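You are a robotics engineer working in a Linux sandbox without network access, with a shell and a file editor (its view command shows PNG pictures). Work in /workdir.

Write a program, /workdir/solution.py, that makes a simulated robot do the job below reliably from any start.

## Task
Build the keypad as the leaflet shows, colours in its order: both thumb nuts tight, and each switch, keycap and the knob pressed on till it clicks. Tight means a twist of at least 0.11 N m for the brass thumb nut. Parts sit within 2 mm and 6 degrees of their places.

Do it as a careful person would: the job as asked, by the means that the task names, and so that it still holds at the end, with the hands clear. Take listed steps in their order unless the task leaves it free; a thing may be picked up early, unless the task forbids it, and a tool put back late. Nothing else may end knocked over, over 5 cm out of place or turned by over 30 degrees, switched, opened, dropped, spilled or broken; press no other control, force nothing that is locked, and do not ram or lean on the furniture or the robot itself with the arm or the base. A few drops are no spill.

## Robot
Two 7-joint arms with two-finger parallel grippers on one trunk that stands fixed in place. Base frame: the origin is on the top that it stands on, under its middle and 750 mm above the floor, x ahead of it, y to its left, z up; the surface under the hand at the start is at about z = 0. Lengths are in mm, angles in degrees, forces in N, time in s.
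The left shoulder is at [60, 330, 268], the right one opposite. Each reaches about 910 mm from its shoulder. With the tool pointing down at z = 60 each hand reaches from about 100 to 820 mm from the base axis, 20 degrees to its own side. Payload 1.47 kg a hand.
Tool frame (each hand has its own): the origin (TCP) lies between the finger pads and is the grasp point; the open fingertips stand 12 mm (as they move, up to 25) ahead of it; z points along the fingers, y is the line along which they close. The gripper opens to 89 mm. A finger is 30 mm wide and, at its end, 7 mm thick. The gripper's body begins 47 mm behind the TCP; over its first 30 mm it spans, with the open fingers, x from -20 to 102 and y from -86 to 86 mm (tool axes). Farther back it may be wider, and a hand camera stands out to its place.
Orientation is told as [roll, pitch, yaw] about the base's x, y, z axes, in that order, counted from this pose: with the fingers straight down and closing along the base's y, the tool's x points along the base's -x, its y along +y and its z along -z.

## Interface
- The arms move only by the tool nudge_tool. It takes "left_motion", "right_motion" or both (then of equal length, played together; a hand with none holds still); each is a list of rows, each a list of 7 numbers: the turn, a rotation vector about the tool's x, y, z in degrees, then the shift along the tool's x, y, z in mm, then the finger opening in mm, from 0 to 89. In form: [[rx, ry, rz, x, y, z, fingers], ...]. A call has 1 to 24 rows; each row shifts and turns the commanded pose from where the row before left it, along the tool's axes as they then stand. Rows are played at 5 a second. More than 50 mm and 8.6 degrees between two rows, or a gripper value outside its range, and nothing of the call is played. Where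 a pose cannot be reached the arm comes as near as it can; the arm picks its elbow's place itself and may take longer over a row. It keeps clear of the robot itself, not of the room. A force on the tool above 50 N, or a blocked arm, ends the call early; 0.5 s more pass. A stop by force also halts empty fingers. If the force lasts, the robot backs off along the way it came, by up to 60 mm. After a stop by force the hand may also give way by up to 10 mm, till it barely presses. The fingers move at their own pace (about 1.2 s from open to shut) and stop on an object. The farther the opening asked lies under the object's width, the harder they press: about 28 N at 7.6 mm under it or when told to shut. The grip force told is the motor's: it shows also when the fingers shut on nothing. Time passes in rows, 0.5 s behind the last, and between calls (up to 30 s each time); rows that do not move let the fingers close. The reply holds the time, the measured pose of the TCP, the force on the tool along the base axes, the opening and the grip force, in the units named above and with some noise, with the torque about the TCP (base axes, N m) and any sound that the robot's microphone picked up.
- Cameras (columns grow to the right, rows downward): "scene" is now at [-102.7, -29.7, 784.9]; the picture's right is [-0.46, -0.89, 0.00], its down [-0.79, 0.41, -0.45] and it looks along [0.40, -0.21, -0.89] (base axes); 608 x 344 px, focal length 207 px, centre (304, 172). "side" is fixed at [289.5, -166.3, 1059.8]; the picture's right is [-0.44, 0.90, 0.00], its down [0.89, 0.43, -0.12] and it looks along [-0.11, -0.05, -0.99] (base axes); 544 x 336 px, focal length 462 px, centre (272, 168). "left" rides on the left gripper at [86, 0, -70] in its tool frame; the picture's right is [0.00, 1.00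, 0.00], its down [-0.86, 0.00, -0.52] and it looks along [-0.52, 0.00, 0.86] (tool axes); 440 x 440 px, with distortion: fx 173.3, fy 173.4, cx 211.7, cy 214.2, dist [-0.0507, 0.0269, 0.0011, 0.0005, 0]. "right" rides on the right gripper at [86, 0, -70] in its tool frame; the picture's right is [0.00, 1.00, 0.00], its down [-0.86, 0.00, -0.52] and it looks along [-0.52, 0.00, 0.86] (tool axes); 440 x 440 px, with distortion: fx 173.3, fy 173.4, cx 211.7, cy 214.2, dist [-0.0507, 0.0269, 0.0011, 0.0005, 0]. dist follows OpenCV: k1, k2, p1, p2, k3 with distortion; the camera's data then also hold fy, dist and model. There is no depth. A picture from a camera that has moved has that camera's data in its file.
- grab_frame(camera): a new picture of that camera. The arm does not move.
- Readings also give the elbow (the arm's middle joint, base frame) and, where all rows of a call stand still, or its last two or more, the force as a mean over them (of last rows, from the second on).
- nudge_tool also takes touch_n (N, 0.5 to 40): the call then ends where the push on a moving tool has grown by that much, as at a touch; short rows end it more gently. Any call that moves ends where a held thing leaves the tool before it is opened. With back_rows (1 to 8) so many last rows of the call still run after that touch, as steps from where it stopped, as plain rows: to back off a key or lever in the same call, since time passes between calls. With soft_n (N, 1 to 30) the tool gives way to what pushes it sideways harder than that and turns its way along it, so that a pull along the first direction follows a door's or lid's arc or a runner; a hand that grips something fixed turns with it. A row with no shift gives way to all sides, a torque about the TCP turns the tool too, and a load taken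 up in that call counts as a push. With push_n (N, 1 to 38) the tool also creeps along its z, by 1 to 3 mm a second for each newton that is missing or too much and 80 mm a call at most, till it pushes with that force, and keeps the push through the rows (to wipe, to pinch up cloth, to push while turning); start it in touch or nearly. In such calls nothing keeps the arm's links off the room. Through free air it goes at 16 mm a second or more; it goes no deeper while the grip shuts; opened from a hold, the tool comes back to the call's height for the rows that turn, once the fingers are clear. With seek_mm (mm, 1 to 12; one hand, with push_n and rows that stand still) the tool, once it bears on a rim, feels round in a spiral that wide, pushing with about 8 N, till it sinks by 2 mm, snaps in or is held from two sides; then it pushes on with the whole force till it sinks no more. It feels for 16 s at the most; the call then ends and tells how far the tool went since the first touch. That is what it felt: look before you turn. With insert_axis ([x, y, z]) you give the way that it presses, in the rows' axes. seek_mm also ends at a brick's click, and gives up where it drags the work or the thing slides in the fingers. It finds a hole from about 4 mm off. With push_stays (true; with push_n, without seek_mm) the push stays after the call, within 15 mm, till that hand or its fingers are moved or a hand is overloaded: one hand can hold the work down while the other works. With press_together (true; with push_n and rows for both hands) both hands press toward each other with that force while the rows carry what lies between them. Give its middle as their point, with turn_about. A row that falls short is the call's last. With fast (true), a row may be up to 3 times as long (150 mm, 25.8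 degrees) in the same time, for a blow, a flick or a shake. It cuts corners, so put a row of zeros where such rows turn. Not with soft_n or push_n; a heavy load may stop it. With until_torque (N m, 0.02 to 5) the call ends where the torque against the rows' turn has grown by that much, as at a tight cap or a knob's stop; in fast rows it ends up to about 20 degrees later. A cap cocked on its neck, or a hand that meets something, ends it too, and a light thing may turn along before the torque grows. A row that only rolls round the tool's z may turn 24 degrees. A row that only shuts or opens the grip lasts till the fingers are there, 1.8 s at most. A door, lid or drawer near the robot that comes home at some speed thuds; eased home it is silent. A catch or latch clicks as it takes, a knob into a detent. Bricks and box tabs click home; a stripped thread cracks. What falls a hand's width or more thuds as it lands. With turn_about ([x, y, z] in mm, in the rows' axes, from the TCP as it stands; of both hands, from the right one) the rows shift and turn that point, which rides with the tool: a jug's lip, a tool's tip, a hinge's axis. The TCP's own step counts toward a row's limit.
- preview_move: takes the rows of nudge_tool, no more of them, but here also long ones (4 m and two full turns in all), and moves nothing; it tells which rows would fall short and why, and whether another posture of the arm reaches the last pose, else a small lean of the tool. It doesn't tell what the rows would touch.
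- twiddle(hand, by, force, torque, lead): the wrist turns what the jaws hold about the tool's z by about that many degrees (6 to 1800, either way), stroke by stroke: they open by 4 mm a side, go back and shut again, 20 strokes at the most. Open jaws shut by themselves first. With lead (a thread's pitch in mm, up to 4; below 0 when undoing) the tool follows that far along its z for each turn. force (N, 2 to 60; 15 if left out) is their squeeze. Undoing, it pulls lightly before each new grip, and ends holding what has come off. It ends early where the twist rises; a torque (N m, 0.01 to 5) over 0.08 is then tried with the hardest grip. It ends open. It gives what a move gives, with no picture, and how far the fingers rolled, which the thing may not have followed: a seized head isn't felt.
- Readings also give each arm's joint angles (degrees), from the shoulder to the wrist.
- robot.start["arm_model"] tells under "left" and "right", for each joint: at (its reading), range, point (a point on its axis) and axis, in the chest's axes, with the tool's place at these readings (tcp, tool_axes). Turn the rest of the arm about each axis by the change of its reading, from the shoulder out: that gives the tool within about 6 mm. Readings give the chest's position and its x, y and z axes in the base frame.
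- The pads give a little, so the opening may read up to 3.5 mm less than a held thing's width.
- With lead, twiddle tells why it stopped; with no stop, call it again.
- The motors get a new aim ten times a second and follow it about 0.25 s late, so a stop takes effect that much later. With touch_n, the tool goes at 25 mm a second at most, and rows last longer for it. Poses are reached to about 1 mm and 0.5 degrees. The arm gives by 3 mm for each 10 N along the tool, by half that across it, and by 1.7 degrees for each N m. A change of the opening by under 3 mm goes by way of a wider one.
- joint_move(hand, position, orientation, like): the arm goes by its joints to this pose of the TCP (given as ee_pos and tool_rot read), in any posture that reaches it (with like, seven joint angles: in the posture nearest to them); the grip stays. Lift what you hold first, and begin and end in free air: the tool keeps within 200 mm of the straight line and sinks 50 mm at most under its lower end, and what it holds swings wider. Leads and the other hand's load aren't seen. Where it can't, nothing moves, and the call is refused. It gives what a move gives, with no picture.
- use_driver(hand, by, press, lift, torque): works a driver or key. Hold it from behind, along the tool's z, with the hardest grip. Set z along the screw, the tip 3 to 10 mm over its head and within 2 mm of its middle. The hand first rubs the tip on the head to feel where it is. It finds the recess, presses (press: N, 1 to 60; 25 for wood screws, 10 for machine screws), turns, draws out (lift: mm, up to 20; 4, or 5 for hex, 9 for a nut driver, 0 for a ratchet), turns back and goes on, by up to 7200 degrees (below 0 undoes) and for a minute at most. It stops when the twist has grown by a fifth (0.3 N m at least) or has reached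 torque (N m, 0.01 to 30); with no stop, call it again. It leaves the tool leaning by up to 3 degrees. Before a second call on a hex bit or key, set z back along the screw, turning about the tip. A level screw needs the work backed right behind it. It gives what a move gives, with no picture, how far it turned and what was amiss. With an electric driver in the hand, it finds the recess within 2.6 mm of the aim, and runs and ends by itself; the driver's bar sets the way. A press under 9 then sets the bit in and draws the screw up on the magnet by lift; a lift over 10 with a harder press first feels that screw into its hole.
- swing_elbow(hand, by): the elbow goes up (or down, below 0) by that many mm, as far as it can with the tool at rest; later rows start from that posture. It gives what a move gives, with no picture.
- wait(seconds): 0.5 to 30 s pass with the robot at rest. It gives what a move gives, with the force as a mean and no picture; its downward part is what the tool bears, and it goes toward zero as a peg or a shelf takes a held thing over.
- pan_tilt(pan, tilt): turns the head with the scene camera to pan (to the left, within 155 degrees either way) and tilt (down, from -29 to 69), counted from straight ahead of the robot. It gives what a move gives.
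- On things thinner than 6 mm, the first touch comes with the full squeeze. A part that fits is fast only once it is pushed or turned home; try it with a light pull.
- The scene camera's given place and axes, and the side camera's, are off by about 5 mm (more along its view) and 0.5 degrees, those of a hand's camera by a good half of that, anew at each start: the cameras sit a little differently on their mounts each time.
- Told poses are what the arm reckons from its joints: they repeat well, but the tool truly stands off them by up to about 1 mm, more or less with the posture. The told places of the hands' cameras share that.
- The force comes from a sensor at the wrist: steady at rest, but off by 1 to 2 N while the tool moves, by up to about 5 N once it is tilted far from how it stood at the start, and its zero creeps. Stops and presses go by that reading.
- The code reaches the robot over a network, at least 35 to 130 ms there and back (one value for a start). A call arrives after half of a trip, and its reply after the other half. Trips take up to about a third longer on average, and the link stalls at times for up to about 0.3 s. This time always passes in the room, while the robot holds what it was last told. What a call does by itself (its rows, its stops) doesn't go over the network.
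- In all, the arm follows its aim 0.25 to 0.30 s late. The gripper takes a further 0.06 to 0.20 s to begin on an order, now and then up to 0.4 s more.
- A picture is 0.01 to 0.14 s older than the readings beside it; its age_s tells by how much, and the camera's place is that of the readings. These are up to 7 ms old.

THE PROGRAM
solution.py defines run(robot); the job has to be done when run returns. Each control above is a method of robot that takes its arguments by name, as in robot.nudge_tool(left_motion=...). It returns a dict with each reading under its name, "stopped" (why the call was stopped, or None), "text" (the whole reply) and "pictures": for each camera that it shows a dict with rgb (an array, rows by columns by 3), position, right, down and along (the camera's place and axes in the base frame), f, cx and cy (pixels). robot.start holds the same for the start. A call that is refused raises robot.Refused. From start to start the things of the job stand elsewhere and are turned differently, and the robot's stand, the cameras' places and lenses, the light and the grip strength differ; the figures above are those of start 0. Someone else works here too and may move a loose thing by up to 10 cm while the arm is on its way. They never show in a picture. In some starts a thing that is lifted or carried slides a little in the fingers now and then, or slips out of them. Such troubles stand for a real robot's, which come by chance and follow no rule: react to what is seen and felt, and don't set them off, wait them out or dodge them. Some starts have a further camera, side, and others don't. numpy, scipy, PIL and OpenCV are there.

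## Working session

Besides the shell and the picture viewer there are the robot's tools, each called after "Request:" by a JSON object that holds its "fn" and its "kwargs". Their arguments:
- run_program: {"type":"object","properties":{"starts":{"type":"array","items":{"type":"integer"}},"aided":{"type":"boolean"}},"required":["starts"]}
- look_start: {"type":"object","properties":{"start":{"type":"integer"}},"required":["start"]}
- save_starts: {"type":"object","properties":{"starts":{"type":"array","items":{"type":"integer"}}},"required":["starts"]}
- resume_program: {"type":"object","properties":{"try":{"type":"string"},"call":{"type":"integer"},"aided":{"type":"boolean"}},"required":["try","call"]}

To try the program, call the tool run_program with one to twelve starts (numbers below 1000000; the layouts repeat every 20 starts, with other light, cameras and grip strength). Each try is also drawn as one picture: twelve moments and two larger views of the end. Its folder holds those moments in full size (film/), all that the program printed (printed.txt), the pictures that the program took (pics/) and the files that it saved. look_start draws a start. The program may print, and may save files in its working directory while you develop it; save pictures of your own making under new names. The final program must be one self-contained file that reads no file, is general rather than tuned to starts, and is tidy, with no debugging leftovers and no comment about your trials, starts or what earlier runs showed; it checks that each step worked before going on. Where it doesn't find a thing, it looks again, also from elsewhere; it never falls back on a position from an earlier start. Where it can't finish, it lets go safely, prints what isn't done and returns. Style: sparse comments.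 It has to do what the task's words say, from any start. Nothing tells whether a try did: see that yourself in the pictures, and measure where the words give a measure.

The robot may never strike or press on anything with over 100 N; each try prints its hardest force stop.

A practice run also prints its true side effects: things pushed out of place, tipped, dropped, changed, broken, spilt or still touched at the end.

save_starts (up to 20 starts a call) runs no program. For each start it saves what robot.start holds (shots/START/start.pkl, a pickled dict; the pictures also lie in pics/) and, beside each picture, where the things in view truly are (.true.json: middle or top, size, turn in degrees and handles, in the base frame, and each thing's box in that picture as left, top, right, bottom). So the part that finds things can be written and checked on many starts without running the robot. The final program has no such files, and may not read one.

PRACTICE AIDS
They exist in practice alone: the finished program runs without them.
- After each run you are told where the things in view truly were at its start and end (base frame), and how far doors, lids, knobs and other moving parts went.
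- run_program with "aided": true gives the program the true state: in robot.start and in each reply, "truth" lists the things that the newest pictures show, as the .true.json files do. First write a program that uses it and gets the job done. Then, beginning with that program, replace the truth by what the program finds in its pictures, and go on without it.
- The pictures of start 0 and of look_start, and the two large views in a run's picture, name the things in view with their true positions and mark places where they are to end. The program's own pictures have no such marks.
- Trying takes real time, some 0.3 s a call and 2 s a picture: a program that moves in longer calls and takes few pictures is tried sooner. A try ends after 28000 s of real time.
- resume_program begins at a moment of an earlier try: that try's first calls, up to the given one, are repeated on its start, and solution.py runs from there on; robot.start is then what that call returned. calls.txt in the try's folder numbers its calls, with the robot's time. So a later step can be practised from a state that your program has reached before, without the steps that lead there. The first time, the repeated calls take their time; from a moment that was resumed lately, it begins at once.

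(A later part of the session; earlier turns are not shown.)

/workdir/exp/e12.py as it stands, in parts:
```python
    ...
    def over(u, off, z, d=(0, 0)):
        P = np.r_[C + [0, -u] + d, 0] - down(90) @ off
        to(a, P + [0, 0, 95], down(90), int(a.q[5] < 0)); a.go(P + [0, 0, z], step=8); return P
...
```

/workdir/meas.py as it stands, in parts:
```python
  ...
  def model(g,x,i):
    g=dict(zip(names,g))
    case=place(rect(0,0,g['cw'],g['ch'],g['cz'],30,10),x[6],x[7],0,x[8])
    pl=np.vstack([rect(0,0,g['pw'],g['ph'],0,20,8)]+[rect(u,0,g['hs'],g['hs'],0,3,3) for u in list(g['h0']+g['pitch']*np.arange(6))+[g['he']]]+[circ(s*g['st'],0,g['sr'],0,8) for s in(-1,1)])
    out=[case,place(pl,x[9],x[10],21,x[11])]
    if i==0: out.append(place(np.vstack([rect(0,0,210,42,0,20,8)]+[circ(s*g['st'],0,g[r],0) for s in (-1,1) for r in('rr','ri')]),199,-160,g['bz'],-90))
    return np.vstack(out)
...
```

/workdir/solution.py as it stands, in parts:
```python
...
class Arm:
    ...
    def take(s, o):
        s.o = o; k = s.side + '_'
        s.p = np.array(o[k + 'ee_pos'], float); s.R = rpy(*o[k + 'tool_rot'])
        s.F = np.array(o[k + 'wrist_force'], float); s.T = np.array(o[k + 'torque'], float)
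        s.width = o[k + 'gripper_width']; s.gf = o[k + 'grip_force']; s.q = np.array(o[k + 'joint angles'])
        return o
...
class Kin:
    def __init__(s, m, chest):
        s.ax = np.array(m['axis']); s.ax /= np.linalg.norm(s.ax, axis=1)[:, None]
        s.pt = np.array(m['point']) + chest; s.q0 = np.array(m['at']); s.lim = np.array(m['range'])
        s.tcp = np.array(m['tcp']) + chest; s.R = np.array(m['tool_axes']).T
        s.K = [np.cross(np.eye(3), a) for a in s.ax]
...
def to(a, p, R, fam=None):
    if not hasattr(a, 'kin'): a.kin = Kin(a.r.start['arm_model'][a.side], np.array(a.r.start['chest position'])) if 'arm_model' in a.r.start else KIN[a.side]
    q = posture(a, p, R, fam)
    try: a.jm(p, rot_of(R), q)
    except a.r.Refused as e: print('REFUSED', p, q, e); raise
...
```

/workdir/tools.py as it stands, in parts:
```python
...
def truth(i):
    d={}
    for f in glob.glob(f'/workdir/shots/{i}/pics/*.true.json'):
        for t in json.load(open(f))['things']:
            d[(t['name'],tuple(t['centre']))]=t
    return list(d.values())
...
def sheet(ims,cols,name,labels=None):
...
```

View /workdir/tmp/a.png

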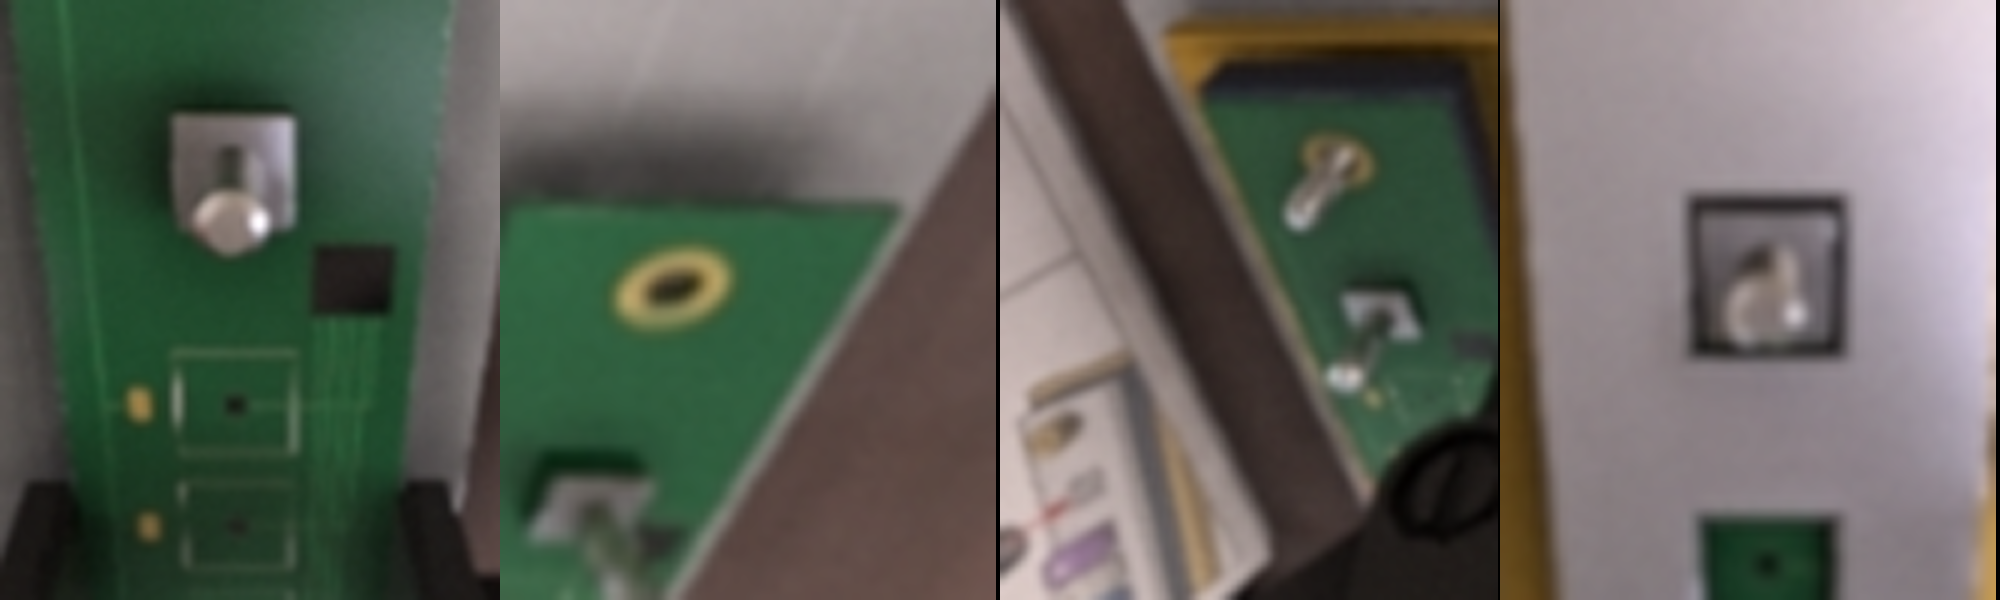

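```bash
cd /workdir; ls runs/015_start0/film | head -20; python3 - <<'E'
from tools import *
import glob
ims=[]
for r,n in ((7,'022'),(7,'054'),(5,'032')):
    pass
F=sorted(glob.glob('runs/013_start0/film/*'))
for f in F: print(Image.open(f).size,end='')
sheet([np.array(Image.open(f).convert('RGB')) for f in (F[2],F[5],F[7],F[-2])],2,'a')
E
```

```text
00_333s.png
01_353s.png
02_372s.png
03_393s.png
04_415s.png
05_438s.png
06_486s.png
07_511s.png
08_538s.png
09_568s.png
10_599s.png
11_616s.png
(640, 400)(640, 400)(640, 400)(640, 400)(640, 400)(640, 400)(640, 400)(640, 400)(640, 400)(640, 400)(640, 400)(640, 400)
```

View /workdir/tmp/a.png

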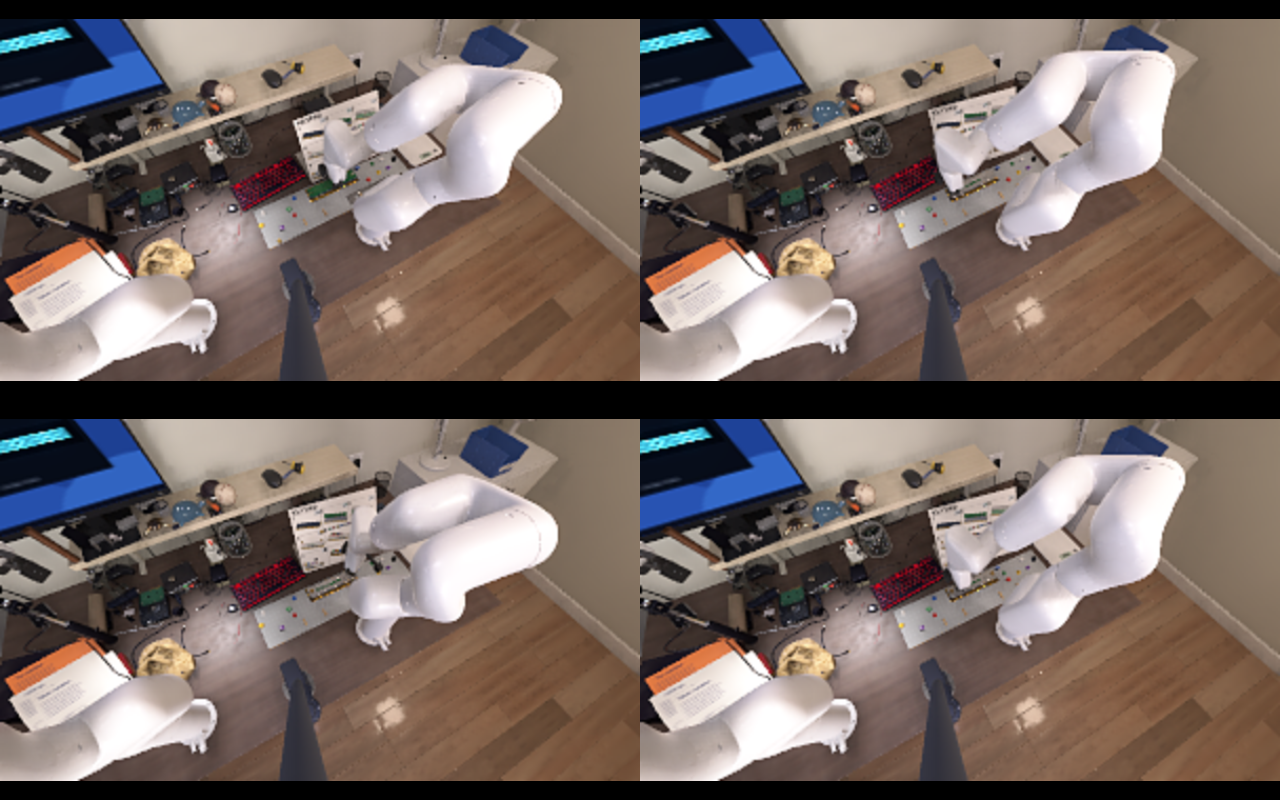

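```bash
mkdir -p /workdir/src; cd /workdir; cat > src/a_arm.py <<'E'
"""Builds the keypad with the right hand and its camera. Lengths in mm, angles in degrees."""
from itertools import product

import cv2
import numpy as np
from scipy.optimize import least_squares
from scipy.spatial.transform import Rotation

UP = np.array([0., 0., 1.])
TOOL_DOWN = np.diag([-1., 1., -1.])
TRAVEL_Z = 90.


class Trouble(Exception):
    """A step that could not be done."""


def turn(vector):
    return cv2.Rodrigues(np.radians(np.array(vector, float)))[0]


def turn_of(matrix):
    return Rotation.from_matrix(matrix).as_rotvec(degrees=True)


def spin(yaw):
    return turn([0, 0, yaw])


def upright(yaw):
    return spin(yaw) @ TOOL_DOWN


def heading(vector):
    return np.degrees(np.arctan2(vector[1], vector[0]))


def tilt_of(vector):
    return np.degrees(np.arccos(np.clip(vector[2], -1, 1)))


def wrap(angle, period=360):
    return (angle + period / 2) % period - period / 2


def norm(vector):
    return np.linalg.norm(vector, axis=-1)


def at_height(point, z):
    return np.array([point[0], point[1], z])


def tip_ahead(opening):
    """How far the fingertips stand ahead of the TCP."""
    return np.sqrt(55 ** 2 - (opening / 2 - 9) ** 2) - 29.9


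# ---------------------------------------------------------------- the arm

class Chain:
    """Kinematics of one arm, to choose postures and to foresee joint moves."""

    def __init__(self, model, origin, axes):
        self.axes = np.array(model['axis']) @ axes
        self.axes /= norm(self.axes)[:, None]
        self.points = np.array(model['point']) @ axes + origin
        self.tcp = np.array(model['tcp']) @ axes + origin
        self.tool = (np.array(model['tool_axes']) @ axes).T
        self.rest = np.array(model['at'])
        self.low, self.high = np.array(model['range']).T
        self.shoulder = self.points[0]

    def forward(self, joints):
        rot, shift, points, axes = np.eye(3), np.zeros(3), [], []
        for axis, point, angle in zip(self.axes, self.points, joints - self.rest):
            points.append(rot @ point + shift)
            axes.append(rot @ axis)
            rot = rot @ turn(axis * angle)
            shift = points[-1] - rot @ point
        return rot @ self.tcp + shift, rot @ self.tool, np.array(points), np.array(axes)

    def solve(self, pos, rot, like):
        low, high = self.low + 5, self.high - 5
        stiff = np.array([.3, .03, .3, .03, .6, .03, .003]) ** 2
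        joints = np.clip(like, low, high)
        for i in range(40):
            tcp, tool, points, axes = self.forward(joints)
            miss = np.r_[pos - tcp, 3.5 * turn_of(rot @ tool.T)]
            if i > 15 and norm(miss) < .5:
                return joints
            jac = np.vstack([np.radians(np.cross(axes, tcp - points).T), 3.5 * axes.T])
            pull = stiff * (i < 15)
            free = np.ones(7, bool)
            for _ in range(2):
                part = jac * free
                step = np.linalg.solve(part.T @ part + np.diag(pull + .01), part.T @ miss + free * pull * (like - joints))
                free &= ~((joints <= low) & (step < 0) | (joints >= high) & (step > 0))
            joints = np.clip(joints + step * min(1, 25 / (abs(step).max() + 1e-9)), low, high)
        return None

    def needs_flip(self, pos, rot):
        """Close to the shoulder the tool only points down with the wrist folded over."""
        return norm((pos - 247 * rot[:, 2] - self.shoulder)[:2]) < 226

    def posture(self, pos, rot, flipped):
        """Joint angles for a pose and how strained they are; None where it is out of reach."""
        bearing = heading(pos - 247 * rot[:, 2] - self.shoulder)
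        roll = wrap(bearing + 90 - heading(rot[:, 1]) + (30 if flipped else 180))
        like = np.array([bearing * self.axes[0, 2], -15, 0, 145, 155 * flipped, 40 - 80 * flipped, np.clip(roll, -150, 150)])
        joints = self.solve(pos, rot, like)
        if joints is None or (joints[4] > 90) != flipped:
            return None, np.inf
        room = np.minimum(joints - self.low, self.high - joints)
        return joints, np.maximum(0, [30, 20, 20, 8, 15, 20, 35] - room).sum() + .2 * abs(joints[4] - like[4])


class Hand:
    BODY = np.array([[x, y, -47] for x in (-22, 22) for y in (-70, 70)] + [[102, y, z] for y in (-30, 30) for z in (-50, -90)]
                    + [[x, y, z] for x, y in ((50, 0), (-50, 0), (0, 55), (0, -55)) for z in (-110, -250)], float)
    TIPS = np.array([[x, y, 25] for x in (-16, 16) for y in (-22, 22)], float)

    def __init__(self, robot, side):
        start = robot.start
        self.robot, self.side = robot, side
        self.chain = Chain(start['arm_model'][side], np.array(start['chest position']), np.array(start['chest axes']))
        self.wall = None
        self.load = np.zeros((0, 3))
        self.sounds = []
        self.read(start)
        self.sync()
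        self.opening = min(self.width, 89.)

    def read(self, reply):
        key = self.side + '_'
        self.pos = np.array(reply[key + 'ee_pos'], float)
        self.rot = Rotation.from_euler('xyz', reply[key + 'tool_rot'], degrees=True).as_matrix() @ TOOL_DOWN
        self.force = np.array(reply[key + 'wrist_force'], float)
        self.width = reply[key + 'gripper_width']
        self.joints = np.array(reply[key + 'joint angles'], float)
        self.stopped = reply.get('stopped') or ''
        for line in reply['text'].split('\n'):
            if line.startswith('heard:'):
                self.sounds += line[6:].replace(',', ' ').split()

    def sync(self):
        """Take the measured pose as the commanded one."""
        self.aim, self.aim_rot = self.pos, self.rot

    @property
    def flipped(self):
        return bool(abs(self.joints[4]) > 90)

    def rows(self, steps, **options):
        rows = [[float(value) for value in (*step, self.opening)] for step in steps]
        self.read(self.robot.nudge_tool(**{self.side + '_motion': rows}, **options))
        for step in steps:
            self.aim = self.aim + self.aim_rot @ step[3:]
            self.aim_rot = self.aim_rot @ turn(step[:3])
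        if self.stopped or 'push_n' in options or norm(self.aim - self.pos) > 6:
            self.sync()

    def stay(self, count, **options):
        self.rows([np.zeros(6)] * count, **options)

    def grip(self, opening):
        self.opening = opening
        self.stay(1)

    def line(self, pos, rot=None, step=25., **options):
        """Straight move; tells whether the tool got there."""
        rot = self.aim_rot if rot is None else rot
        shift, twist = pos - self.aim, turn_of(self.aim_rot.T @ rot)
        count = int(max(norm(shift) / step, norm(twist) / 8)) + 1
        steps = [np.r_[twist, (self.aim_rot @ turn(twist * i / count)).T @ shift] / count for i in range(count)]
        for i in range(0, count, 24):
            self.rows(steps[i:i + 24], **options)
            if self.stopped:
                return False
        return norm(self.pos - pos) < 3

    def rise(self, z=TRAVEL_Z):
        for _ in range(3):
            if self.pos[2] < z - 6:
                self.line(at_height(self.aim, z))

    def room(self, pos, rot):
        """Least distance of the hand and its load from the leaflet, the robot's stands and things on the table."""
        points = pos + np.vstack([self.BODY, self.TIPS, self.load]) @ rot.T
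        x, _, z = points.T
        gaps = [points[:len(self.BODY), 2] - 40, x - 60, norm(points[:, :2] - self.chain.shoulder[:2]) - 66]
        if self.wall is not None:
            gaps.append(np.maximum(.866 * (self.wall - x) + .5 * z, z - 235))
        return min(gap.min() for gap in gaps)

    def lowest(self, pos, rot):
        return (pos + np.vstack([self.TIPS, self.load]) @ rot.T)[:, 2].min()

    def strain(self, pos, rot, flipped):
        """Cost of standing at a pose; infinite where the hand can't be."""
        room = self.room(pos, rot)
        if room < 3 or self.chain.needs_flip(pos, rot) and not flipped:
            return np.inf
        return self.chain.posture(pos, rot, flipped)[1] + 2 * max(0, 15 - room)

    def swing(self, pos, rot, joints):
        angles = Rotation.from_matrix(rot @ TOOL_DOWN).as_euler('xyz', degrees=True)
        self.read(self.robot.joint_move(hand=self.side, position=[float(v) for v in pos],
                                        orientation=[float(v) for v in angles], like=[float(v) for v in joints]))
        self.aim, self.aim_rot = np.array(pos, float), rot
        if self.stopped or norm(self.pos - pos) > 6:
            self.sync()
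            if norm(self.pos - pos) > 6 and 'left the tool' not in self.stopped:
                raise Trouble('the arm was stopped on its way')

    def hop(self, pos, rot, depth=0):
        """Joint move in the present posture, split where its arc would come close to something."""
        joints, _ = self.chain.posture(pos, rot, self.flipped)
        if joints is None:
            raise Trouble('a place is out of reach')
        path = [self.chain.forward(self.joints + (joints - self.joints) * t)[:2] for t in np.linspace(0, 1, 13)]
        rooms = [self.room(*pose) for pose in path]
        lows = [self.lowest(*pose) for pose in path]
        if min(rooms) > min(15, rooms[0] - 2, rooms[-1] - 2) and min(lows) > min(60, lows[0] - 3, lows[-1] - 3):
            try:
                return self.swing(pos, rot, joints)
            except self.robot.Refused:
                pass
        if depth == 3:
            raise Trouble('no free way for the arm')
        middle, way = (self.pos + pos) / 2, path[6][1]
        for lift, out in product((10, 50, 110, 180), (0, 25, -25, 50, -50, 100)):
            spoke = at_height(middle - self.chain.shoulder, 0)
            via = middle + lift * UP + out * spoke / norm(spoke)
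            if self.room(via, way) > 22 and self.strain(via, way, self.flipped) < np.inf:
                self.hop(via, way, depth + 1)
                return self.hop(pos, rot, depth + 1)
        raise Trouble('no free way for the arm')

    def travel(self, pos, rot, flipped=None):
        pos = np.array(pos, float)
        if flipped is None:
            flipped = self.chain.needs_flip(pos, rot)
        if flipped != self.flipped:
            self.fold(flipped)
        self.hop(pos, rot)

    def fold(self, flipped):
        """Change the wrist's posture high above the work, where its wide swing is harmless."""
        for reach, z in ((215, 310), (250, 340), (290, 380)):
            pos, rot = at_height(self.chain.shoulder, z) + [reach, 0, 0], upright(90)
            joints, _ = self.chain.posture(pos, rot, flipped)
            try:
                self.hop(pos, rot)
                return self.swing(pos, rot, joints)
            except self.robot.Refused:
                pass
        raise Trouble('the wrist would not change its posture')
E
cat > exp/d1.py <<'E'
import pickle, time
def run(robot):
    h = Hand(robot, 'right'); l = Hand(robot, 'left'); log = []; T = {}
    rng = np.random.default_rng(int(abs(robot.start['left_ee_pos'][0] * 10)))
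    def pic(tag):
        g = robot.grab_frame(camera='right'); p = g['pictures']['right']
        log.append(dict(tag=tag, pos=h.pos, rot=h.rot, q=h.joints, w=h.width, cam={k: v for k, v in p.items() if k != 'rgb'}, truth=g['truth']))
        for t in g['truth']:
            n = t['name']
            if 'nut' in n and n in T and norm(np.subtract(T[n]['centre'], t['centre'])) > 5: n += '2'
            T[n] = t
    def go(p, R, fl=None):
        try: h.travel(p, R, fl); return True
        except Trouble as e: print('trouble', e, np.round(p), h.joints.round()); return False
    l.swing([440, 420, 400], upright(-40), l.chain.posture(np.array([440, 420, 400.]), upright(-40), False)[0])
    h.wall = 345; h.opening = 89
    for y, yaw in ((-620, 0), (-440, 15), (-260, -20), (-80, 0), (100, 0)):
        go([295, y, 125], upright(yaw)); pic('survey')
    yc = T['switch plate']['centre'][1] + 125
    for yaw in (-90, 180, 90):
        go([292, yc, 105], upright(yaw)); pic('case')
    go([300, yc - 60, 150], upright(90) @ turn([20, 0, 0])); pic('leaflet')
    small = [n for n in T if T[n]['size'][0] < 50]
    odd = [n for n in small if T[n]['tilt'] > 3 or T[n]['foot_top_z'][0] < 5]
    rest = [n for n in small if n not in odd]
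    names = ['circuit board'] + odd + list(rng.permutation(rest)[:4])
    near = min(small, key=lambda n: norm(np.array(T[n]['centre'][:2]) - [60, -330]))
    if near not in names: names.append(near)
    for n in names:
        for again in range(2):
            c = np.array(T[n]['centre']); best = None
            for fl in (False, True):
                for yaw in T[n]['yaw'] + np.arange(0, 360, 180 if 'board' in n else 90):
                    R = upright(yaw); A = at_height(c, 90) - 86 * R[:, 0] * ('board' not in n); B = at_height(c, 72) + 5 * R[:, 0]
                    s = h.strain(A, R, fl) + h.strain(B, R, fl) + h.strain(at_height(B, 35), R, fl) + 100 * fl + abs(wrap(yaw - 90)) * .1
                    if best is None or s < best[0]: best = s, fl, R, A, B
            s, fl, R, A, B = best
            if s == np.inf: print('no way', n, c); break
            if not go(A, R, fl): break
            pic(n + '|A')
            h.opening = 58 if 'board' in n else 30
            if not h.line(B): print('short', n, h.pos - B, h.joints.round(), h.stopped[:60])
            pic(n + '|B'); h.rise()
            if norm(np.array(T[n]['centre']) - c) < 3: break
            print('moved', n, c, T[n]['centre'], T[n]['tilt'])
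        if n in odd or 'board' in n:
            for d in (90, -90, 180):
                R2 = spin(d) @ R; P = at_height(c, 90) - 40 * R2[:, 0]
                if h.strain(P, R2, fl) < 100 and go(P, R2, fl): pic(n + '|C'); break
    pickle.dump(log, open('log.pkl', 'wb')); print(len(log), len(T), 'volume knob' in T)
E
cat > build.sh <<'E'
#!/bin/bash
cat "$@" > solution.py; python3 -m py_compile solution.py
E
chmod +x build.sh; ./build.sh src/a_arm.py exp/d1.py
cat > fake.py <<'E'
# kinematic stand-in for the robot, to check the motion code offline
import pickle, numpy as np, sys
from tools import start, truth
from scipy.spatial.transform import Rotation as Rot
class Fake:
    class Refused(Exception): pass
    def __init__(s,i,S):
        s.start=start(i); s.o=dict(s.start); s.i=i; s.S=S; s.n=0
    def joint_move(s,hand,position,orientation,like):
        s.n+=1
        s.o.update({hand+'_ee_pos':position,hand+'_tool_rot':orientation,hand+'_joint angles':like}); 
        if s.v: print('jm',np.round(position),np.round(orientation),np.round(like))
        return dict(s.o)
    def nudge_tool(s,right_motion,**k):
        S=s.S; p=np.array(s.o['right_ee_pos'],float); R=Rot.from_euler('xyz',s.o['right_tool_rot'],degrees=True).as_matrix()@S['TOOL_DOWN']
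        for r in right_motion: p=p+R@r[3:6]; R=R@S['turn'](r[:3])
        c=S['Chain'](s.start['arm_model']['right'],np.array(s.start['chest position']),np.eye(3))
        q=c.solve(p,R,np.array(s.o['right_joint angles']))
        s.o.update(right_ee_pos=p,right_tool_rot=Rot.from_matrix(R@S['TOOL_DOWN']).as_euler('xyz',degrees=True))
        if q is not None: s.o['right_joint angles']=q
        return dict(s.o)
    def grab_frame(s,camera): return dict(pictures={camera:s.start['pictures'][camera]},truth=truth(s.i))
if __name__=='__main__':
    import time,os
    S={}; exec(open('solution.py').read(),S)
    for i in map(int,sys.argv[2:]):
        f=Fake(i,S); f.v=int(sys.argv[1]); t=time.time(); S['run'](f); print(i,f.n,round(time.time()-t,1))
    os.remove('log.pkl')
E
python3 fake.py 1 17; python3 fake.py 0 2 3 8 15 16 | grep -v False
```

```text
jm [440. 420. 400.] [  0.   0. -40.] [ 119.  -82.  -33.   95.  -69.  145. -170.]
jm [ 295. -620.  125.] [0. 0. 0.] [-51.  -9.  -0. 146.   0.  44. 129.]
jm [ 295. -440.  125.] [ 0.  0. 15.] [-25. -35.  -0. 166.   0.  49. 140.]
jm [ 295. -260.  125.] [  0.   0. -20.] [  17.  -39.   -0.  169.   -0.   51. -143.]
jm [295. -80. 125.] [0. 0. 0.] [  47.  -15.   -0.  151.    0.   44. -133.]
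jm [295. 100. 125.] [0. 0. 0.] [  61.   11.   -0.  121.    0.   48. -119.]
jm [ 294. -118.  125.] [ -0.  -0. -45.] [ 42. -21.  -0. 156.  -0.  45. -93.]
jm [ 292. -335.  105.] [  0.   0. -90.] [ -1. -40.  -0. 173.  -0.  48. -91.]
jm [ 292. -335.  105.] [  0.   0. 180.] [ -1. -40.  -0. 173.  -0.  48.  -1.]
jm [ 292. -335.  105.] [ 0.  0. 90.] [ -1. -40.  -0. 173.   0.  48.  89.]
jm [ 275. -330.  310.] [ 0.  0. 90.] [  0. -54.  -0. 144.   0.  89.  90.]
jm [ 275. -330.  310.] [ 0.  0. 90.] [ 36. -25. -24. 125. 170. -78. -74.]
jm [ 300. -395.  150.] [-20.   0.  90.] [ 10. -29. -23. 154. 168. -34. -94.]
jm [ 275. -330.  310.] [ 0.  0. 90.] [ 36. -25. -24. 125. 170. -78. -74.]
jm [ 275. -330.  310.] [ 0.  0. 90.] [  0. -54.  -0. 144.   0.  89.  90.]
jm [157. -82.  90.] [  0.   0. -90.] [ 69. -27.  -0. 168.  -0.  39. -21.]
jm [197. -82.  90.] [0. 0. 0.] [  61.  -23.   -0.  165.   -0.   38. -119.]
jm [182. -64.  90.] [  0.   0. 148.] [ 65. -21.  -0. 163.   0.  38.  97.]
no way red key switch [ 175. -273.   14.]
no way green key switch [ 303. -590.   14.]
jm [ 275. -330.  310.] [ 0.  0. 90.] [  0. -54.  -0. 144.   0.  89.  90.]
jm [ 275. -330.  310.] [ 0.  0. 90.] [ 36. -25. -24. 125. 170. -78. -74.]
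jm [ 271. -240.   90.] [ 0.  0. 65.] [ 89.  -7. -61. 146. 170. -38. -30.]
16 16 False
17 21 0.7
no way white key switch [ 110. -114.    8.]
trouble no free way for the arm [ 249. -255.   90.] [-131.   19.  126.  154.  155.  -40.  -27.]
trouble no free way for the arm [279.  47.  90.] [-131.   19.  126.  154.  155.  -40.  -27.]
no way green keycap [320. 138.  12.]
2 19 1.0
3 28 0.9
no way red key switch [ 313. -120.   14.]
8 26 0.8
trouble no free way for the arm [180. 123.  90.] [  79.   13.    1.  126.   -0.   41. -160.]
trouble no free way for the arm [179. 171.  90.] [  79.   13.    1.  126.   -0.   41. -160.]
no way blue keycap [ 324. -354.   12.]
15 34 1.2
no way red key switch [325.  75.  14.]
16 32 0.8
```

```bash
cd /workdir && ls && cat src/a_arm.py && cat build.sh
```

```text
__pycache__
build.sh
exp
fake.py
kin.py
meas.py
mk.sh
pics
runs
shots
solution.py
src
start0
t1.py
tmp
tools.py
"""Builds the keypad with the right hand and its camera. Lengths in mm, angles in degrees."""
from itertools import product

import cv2
import numpy as np
from scipy.optimize import least_squares
from scipy.spatial.transform import Rotation

UP = np.array([0., 0., 1.])
TOOL_DOWN = np.diag([-1., 1., -1.])
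TRAVEL_Z = 90.


class Trouble(Exception):
    """A step that could not be done."""


def turn(vector):
    return cv2.Rodrigues(np.radians(np.array(vector, float)))[0]


def turn_of(matrix):
    return Rotation.from_matrix(matrix).as_rotvec(degrees=True)


def spin(yaw):
    return turn([0, 0, yaw])


def upright(yaw):
    return spin(yaw) @ TOOL_DOWN


def heading(vector):
    return np.degrees(np.arctan2(vector[1], vector[0]))


def tilt_of(vector):
    return np.degrees(np.arccos(np.clip(vector[2], -1, 1)))


def wrap(angle, period=360):
    return (angle + period / 2) % period - period / 2


def norm(vector):
    return np.linalg.norm(vector, axis=-1)


def at_height(point, z):
    return np.array([point[0], point[1], z])


def tip_ahead(opening):
    """How far the fingertips stand ahead of the TCP."""
    return np.sqrt(55 ** 2 - (opening / 2 - 9) ** 2) - 29.9


# ---------------------------------------------------------------- the arm

class Chain:
    """Kinematics of one arm, to choose postures and to foresee joint moves."""

    def __init__(self, model, origin, axes):
        self.axes = np.array(model['axis']) @ axes
        self.axes /= norm(self.axes)[:, None]
        self.points = np.array(model['point']) @ axes + origin
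        self.tcp = np.array(model['tcp']) @ axes + origin
        self.tool = (np.array(model['tool_axes']) @ axes).T
        self.rest = np.array(model['at'])
        self.low, self.high = np.array(model['range']).T
        self.shoulder = self.points[0]

    def forward(self, joints):
        rot, shift, points, axes = np.eye(3), np.zeros(3), [], []
        for axis, point, angle in zip(self.axes, self.points, joints - self.rest):
            points.append(rot @ point + shift)
            axes.append(rot @ axis)
            rot = rot @ turn(axis * angle)
            shift = points[-1] - rot @ point
        return rot @ self.tcp + shift, rot @ self.tool, np.array(points), np.array(axes)

    def solve(self, pos, rot, like):
        low, high = self.low + 5, self.high - 5
        stiff = np.array([.3, .03, .3, .03, .6, .03, .003]) ** 2
        joints = np.clip(like, low, high)
        for i in range(40):
            tcp, tool, points, axes = self.forward(joints)
            miss = np.r_[pos - tcp, 3.5 * turn_of(rot @ tool.T)]
            if i > 15 and norm(miss) < .5:
                return joints
            jac = np.vstack([np.radians(np.cross(axes, tcp - points).T), 3.5 * axes.T])
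            pull = stiff * (i < 15)
            free = np.ones(7, bool)
            for _ in range(2):
                part = jac * free
                step = np.linalg.solve(part.T @ part + np.diag(pull + .01), part.T @ miss + free * pull * (like - joints))
                free &= ~((joints <= low) & (step < 0) | (joints >= high) & (step > 0))
            joints = np.clip(joints + step * min(1, 25 / (abs(step).max() + 1e-9)), low, high)
        return None

    def needs_flip(self, pos, rot):
        """Close to the shoulder the tool only points down with the wrist folded over."""
        return norm((pos - 247 * rot[:, 2] - self.shoulder)[:2]) < 226

    def posture(self, pos, rot, flipped):
        """Joint angles for a pose and how strained they are; None where it is out of reach."""
        bearing = heading(pos - 247 * rot[:, 2] - self.shoulder)
        roll = wrap(bearing + 90 - heading(rot[:, 1]) + (30 if flipped else 180))
        like = np.array([bearing * self.axes[0, 2], -15, 0, 145, 155 * flipped, 40 - 80 * flipped, np.clip(roll, -150, 150)])
        joints = self.solve(pos, rot, like)
        if joints is None or (joints[4] > 90) != flipped:
            return None, np.inf
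        room = np.minimum(joints - self.low, self.high - joints)
        return joints, np.maximum(0, [30, 20, 20, 8, 15, 20, 35] - room).sum() + .2 * abs(joints[4] - like[4])


class Hand:
    BODY = np.array([[x, y, -47] for x in (-22, 22) for y in (-70, 70)] + [[102, y, z] for y in (-30, 30) for z in (-50, -90)]
                    + [[x, y, z] for x, y in ((50, 0), (-50, 0), (0, 55), (0, -55)) for z in (-110, -250)], float)
    TIPS = np.array([[x, y, 25] for x in (-16, 16) for y in (-22, 22)], float)

    def __init__(self, robot, side):
        start = robot.start
        self.robot, self.side = robot, side
        self.chain = Chain(start['arm_model'][side], np.array(start['chest position']), np.array(start['chest axes']))
        self.wall = None
        self.load = np.zeros((0, 3))
        self.sounds = []
        self.read(start)
        self.sync()
        self.opening = min(self.width, 89.)

    def read(self, reply):
        key = self.side + '_'
        self.pos = np.array(reply[key + 'ee_pos'], float)
        self.rot = Rotation.from_euler('xyz', reply[key + 'tool_rot'], degrees=True).as_matrix() @ TOOL_DOWN
        self.force = np.array(reply[key + 'wrist_force'], float)
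        self.width = reply[key + 'gripper_width']
        self.joints = np.array(reply[key + 'joint angles'], float)
        self.stopped = reply.get('stopped') or ''
        for line in reply['text'].split('\n'):
            if line.startswith('heard:'):
                self.sounds += line[6:].replace(',', ' ').split()

    def sync(self):
        """Take the measured pose as the commanded one."""
        self.aim, self.aim_rot = self.pos, self.rot

    @property
    def flipped(self):
        return bool(abs(self.joints[4]) > 90)

    def rows(self, steps, **options):
        rows = [[float(value) for value in (*step, self.opening)] for step in steps]
        self.read(self.robot.nudge_tool(**{self.side + '_motion': rows}, **options))
        for step in steps:
            self.aim = self.aim + self.aim_rot @ step[3:]
            self.aim_rot = self.aim_rot @ turn(step[:3])
        if self.stopped or 'push_n' in options or norm(self.aim - self.pos) > 6:
            self.sync()

    def stay(self, count, **options):
        self.rows([np.zeros(6)] * count, **options)

    def grip(self, opening):
        self.opening = opening
        self.stay(1)

    def line(self, pos, rot=None, step=25., **options):
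        """Straight move; tells whether the tool got there."""
        rot = self.aim_rot if rot is None else rot
        shift, twist = pos - self.aim, turn_of(self.aim_rot.T @ rot)
        count = int(max(norm(shift) / step, norm(twist) / 8)) + 1
        steps = [np.r_[twist, (self.aim_rot @ turn(twist * i / count)).T @ shift] / count for i in range(count)]
        for i in range(0, count, 24):
            self.rows(steps[i:i + 24], **options)
            if self.stopped:
                return False
        return norm(self.pos - pos) < 3

    def rise(self, z=TRAVEL_Z):
        for _ in range(3):
            if self.pos[2] < z - 6:
                self.line(at_height(self.aim, z))

    def room(self, pos, rot):
        """Least distance of the hand and its load from the leaflet, the robot's stands and things on the table."""
        points = pos + np.vstack([self.BODY, self.TIPS, self.load]) @ rot.T
        x, _, z = points.T
        gaps = [points[:len(self.BODY), 2] - 40, x - 60, norm(points[:, :2] - self.chain.shoulder[:2]) - 66]
        if self.wall is not None:
            gaps.append(np.maximum(.866 * (self.wall - x) + .5 * z, z - 235))
        return min(gap.min() for gap in gaps)

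    def lowest(self, pos, rot):
        return (pos + np.vstack([self.TIPS, self.load]) @ rot.T)[:, 2].min()

    def strain(self, pos, rot, flipped):
        """Cost of standing at a pose; infinite where the hand can't be."""
        room = self.room(pos, rot)
        if room < 3 or self.chain.needs_flip(pos, rot) and not flipped:
            return np.inf
        return self.chain.posture(pos, rot, flipped)[1] + 2 * max(0, 15 - room)

    def swing(self, pos, rot, joints):
        angles = Rotation.from_matrix(rot @ TOOL_DOWN).as_euler('xyz', degrees=True)
        self.read(self.robot.joint_move(hand=self.side, position=[float(v) for v in pos],
                                        orientation=[float(v) for v in angles], like=[float(v) for v in joints]))
        self.aim, self.aim_rot = np.array(pos, float), rot
        if self.stopped or norm(self.pos - pos) > 6:
            self.sync()
            if norm(self.pos - pos) > 6 and 'left the tool' not in self.stopped:
                raise Trouble('the arm was stopped on its way')

    def hop(self, pos, rot, depth=0):
        """Joint move in the present posture, split where its arc would come close to something."""
        joints, _ = self.chain.posture(pos, rot, self.flipped)
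        if joints is None:
            raise Trouble('a place is out of reach')
        path = [self.chain.forward(self.joints + (joints - self.joints) * t)[:2] for t in np.linspace(0, 1, 13)]
        rooms = [self.room(*pose) for pose in path]
        lows = [self.lowest(*pose) for pose in path]
        if min(rooms) > min(15, rooms[0] - 2, rooms[-1] - 2) and min(lows) > min(60, lows[0] - 3, lows[-1] - 3):
            try:
                return self.swing(pos, rot, joints)
            except self.robot.Refused:
                pass
        if depth == 3:
            raise Trouble('no free way for the arm')
        middle, way = (self.pos + pos) / 2, path[6][1]
        for lift, out in product((10, 50, 110, 180), (0, 25, -25, 50, -50, 100)):
            spoke = at_height(middle - self.chain.shoulder, 0)
            via = middle + lift * UP + out * spoke / norm(spoke)
            if self.room(via, way) > 22 and self.strain(via, way, self.flipped) < np.inf:
                self.hop(via, way, depth + 1)
                return self.hop(pos, rot, depth + 1)
        raise Trouble('no free way for the arm')

    def travel(self, pos, rot, flipped=None):
        pos = np.array(pos, float)
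        if flipped is None:
            flipped = self.chain.needs_flip(pos, rot)
        if flipped != self.flipped:
            self.fold(flipped)
        self.hop(pos, rot)

    def fold(self, flipped):
        """Change the wrist's posture high above the work, where its wide swing is harmless."""
        for reach, z in ((215, 310), (250, 340), (290, 380)):
            pos, rot = at_height(self.chain.shoulder, z) + [reach, 0, 0], upright(90)
            joints, _ = self.chain.posture(pos, rot, flipped)
            try:
                self.hop(pos, rot)
                return self.swing(pos, rot, joints)
            except self.robot.Refused:
                pass
        raise Trouble('the wrist would not change its posture')
#!/bin/bash
cat "$@" > solution.py; python3 -m py_compile solution.py
```

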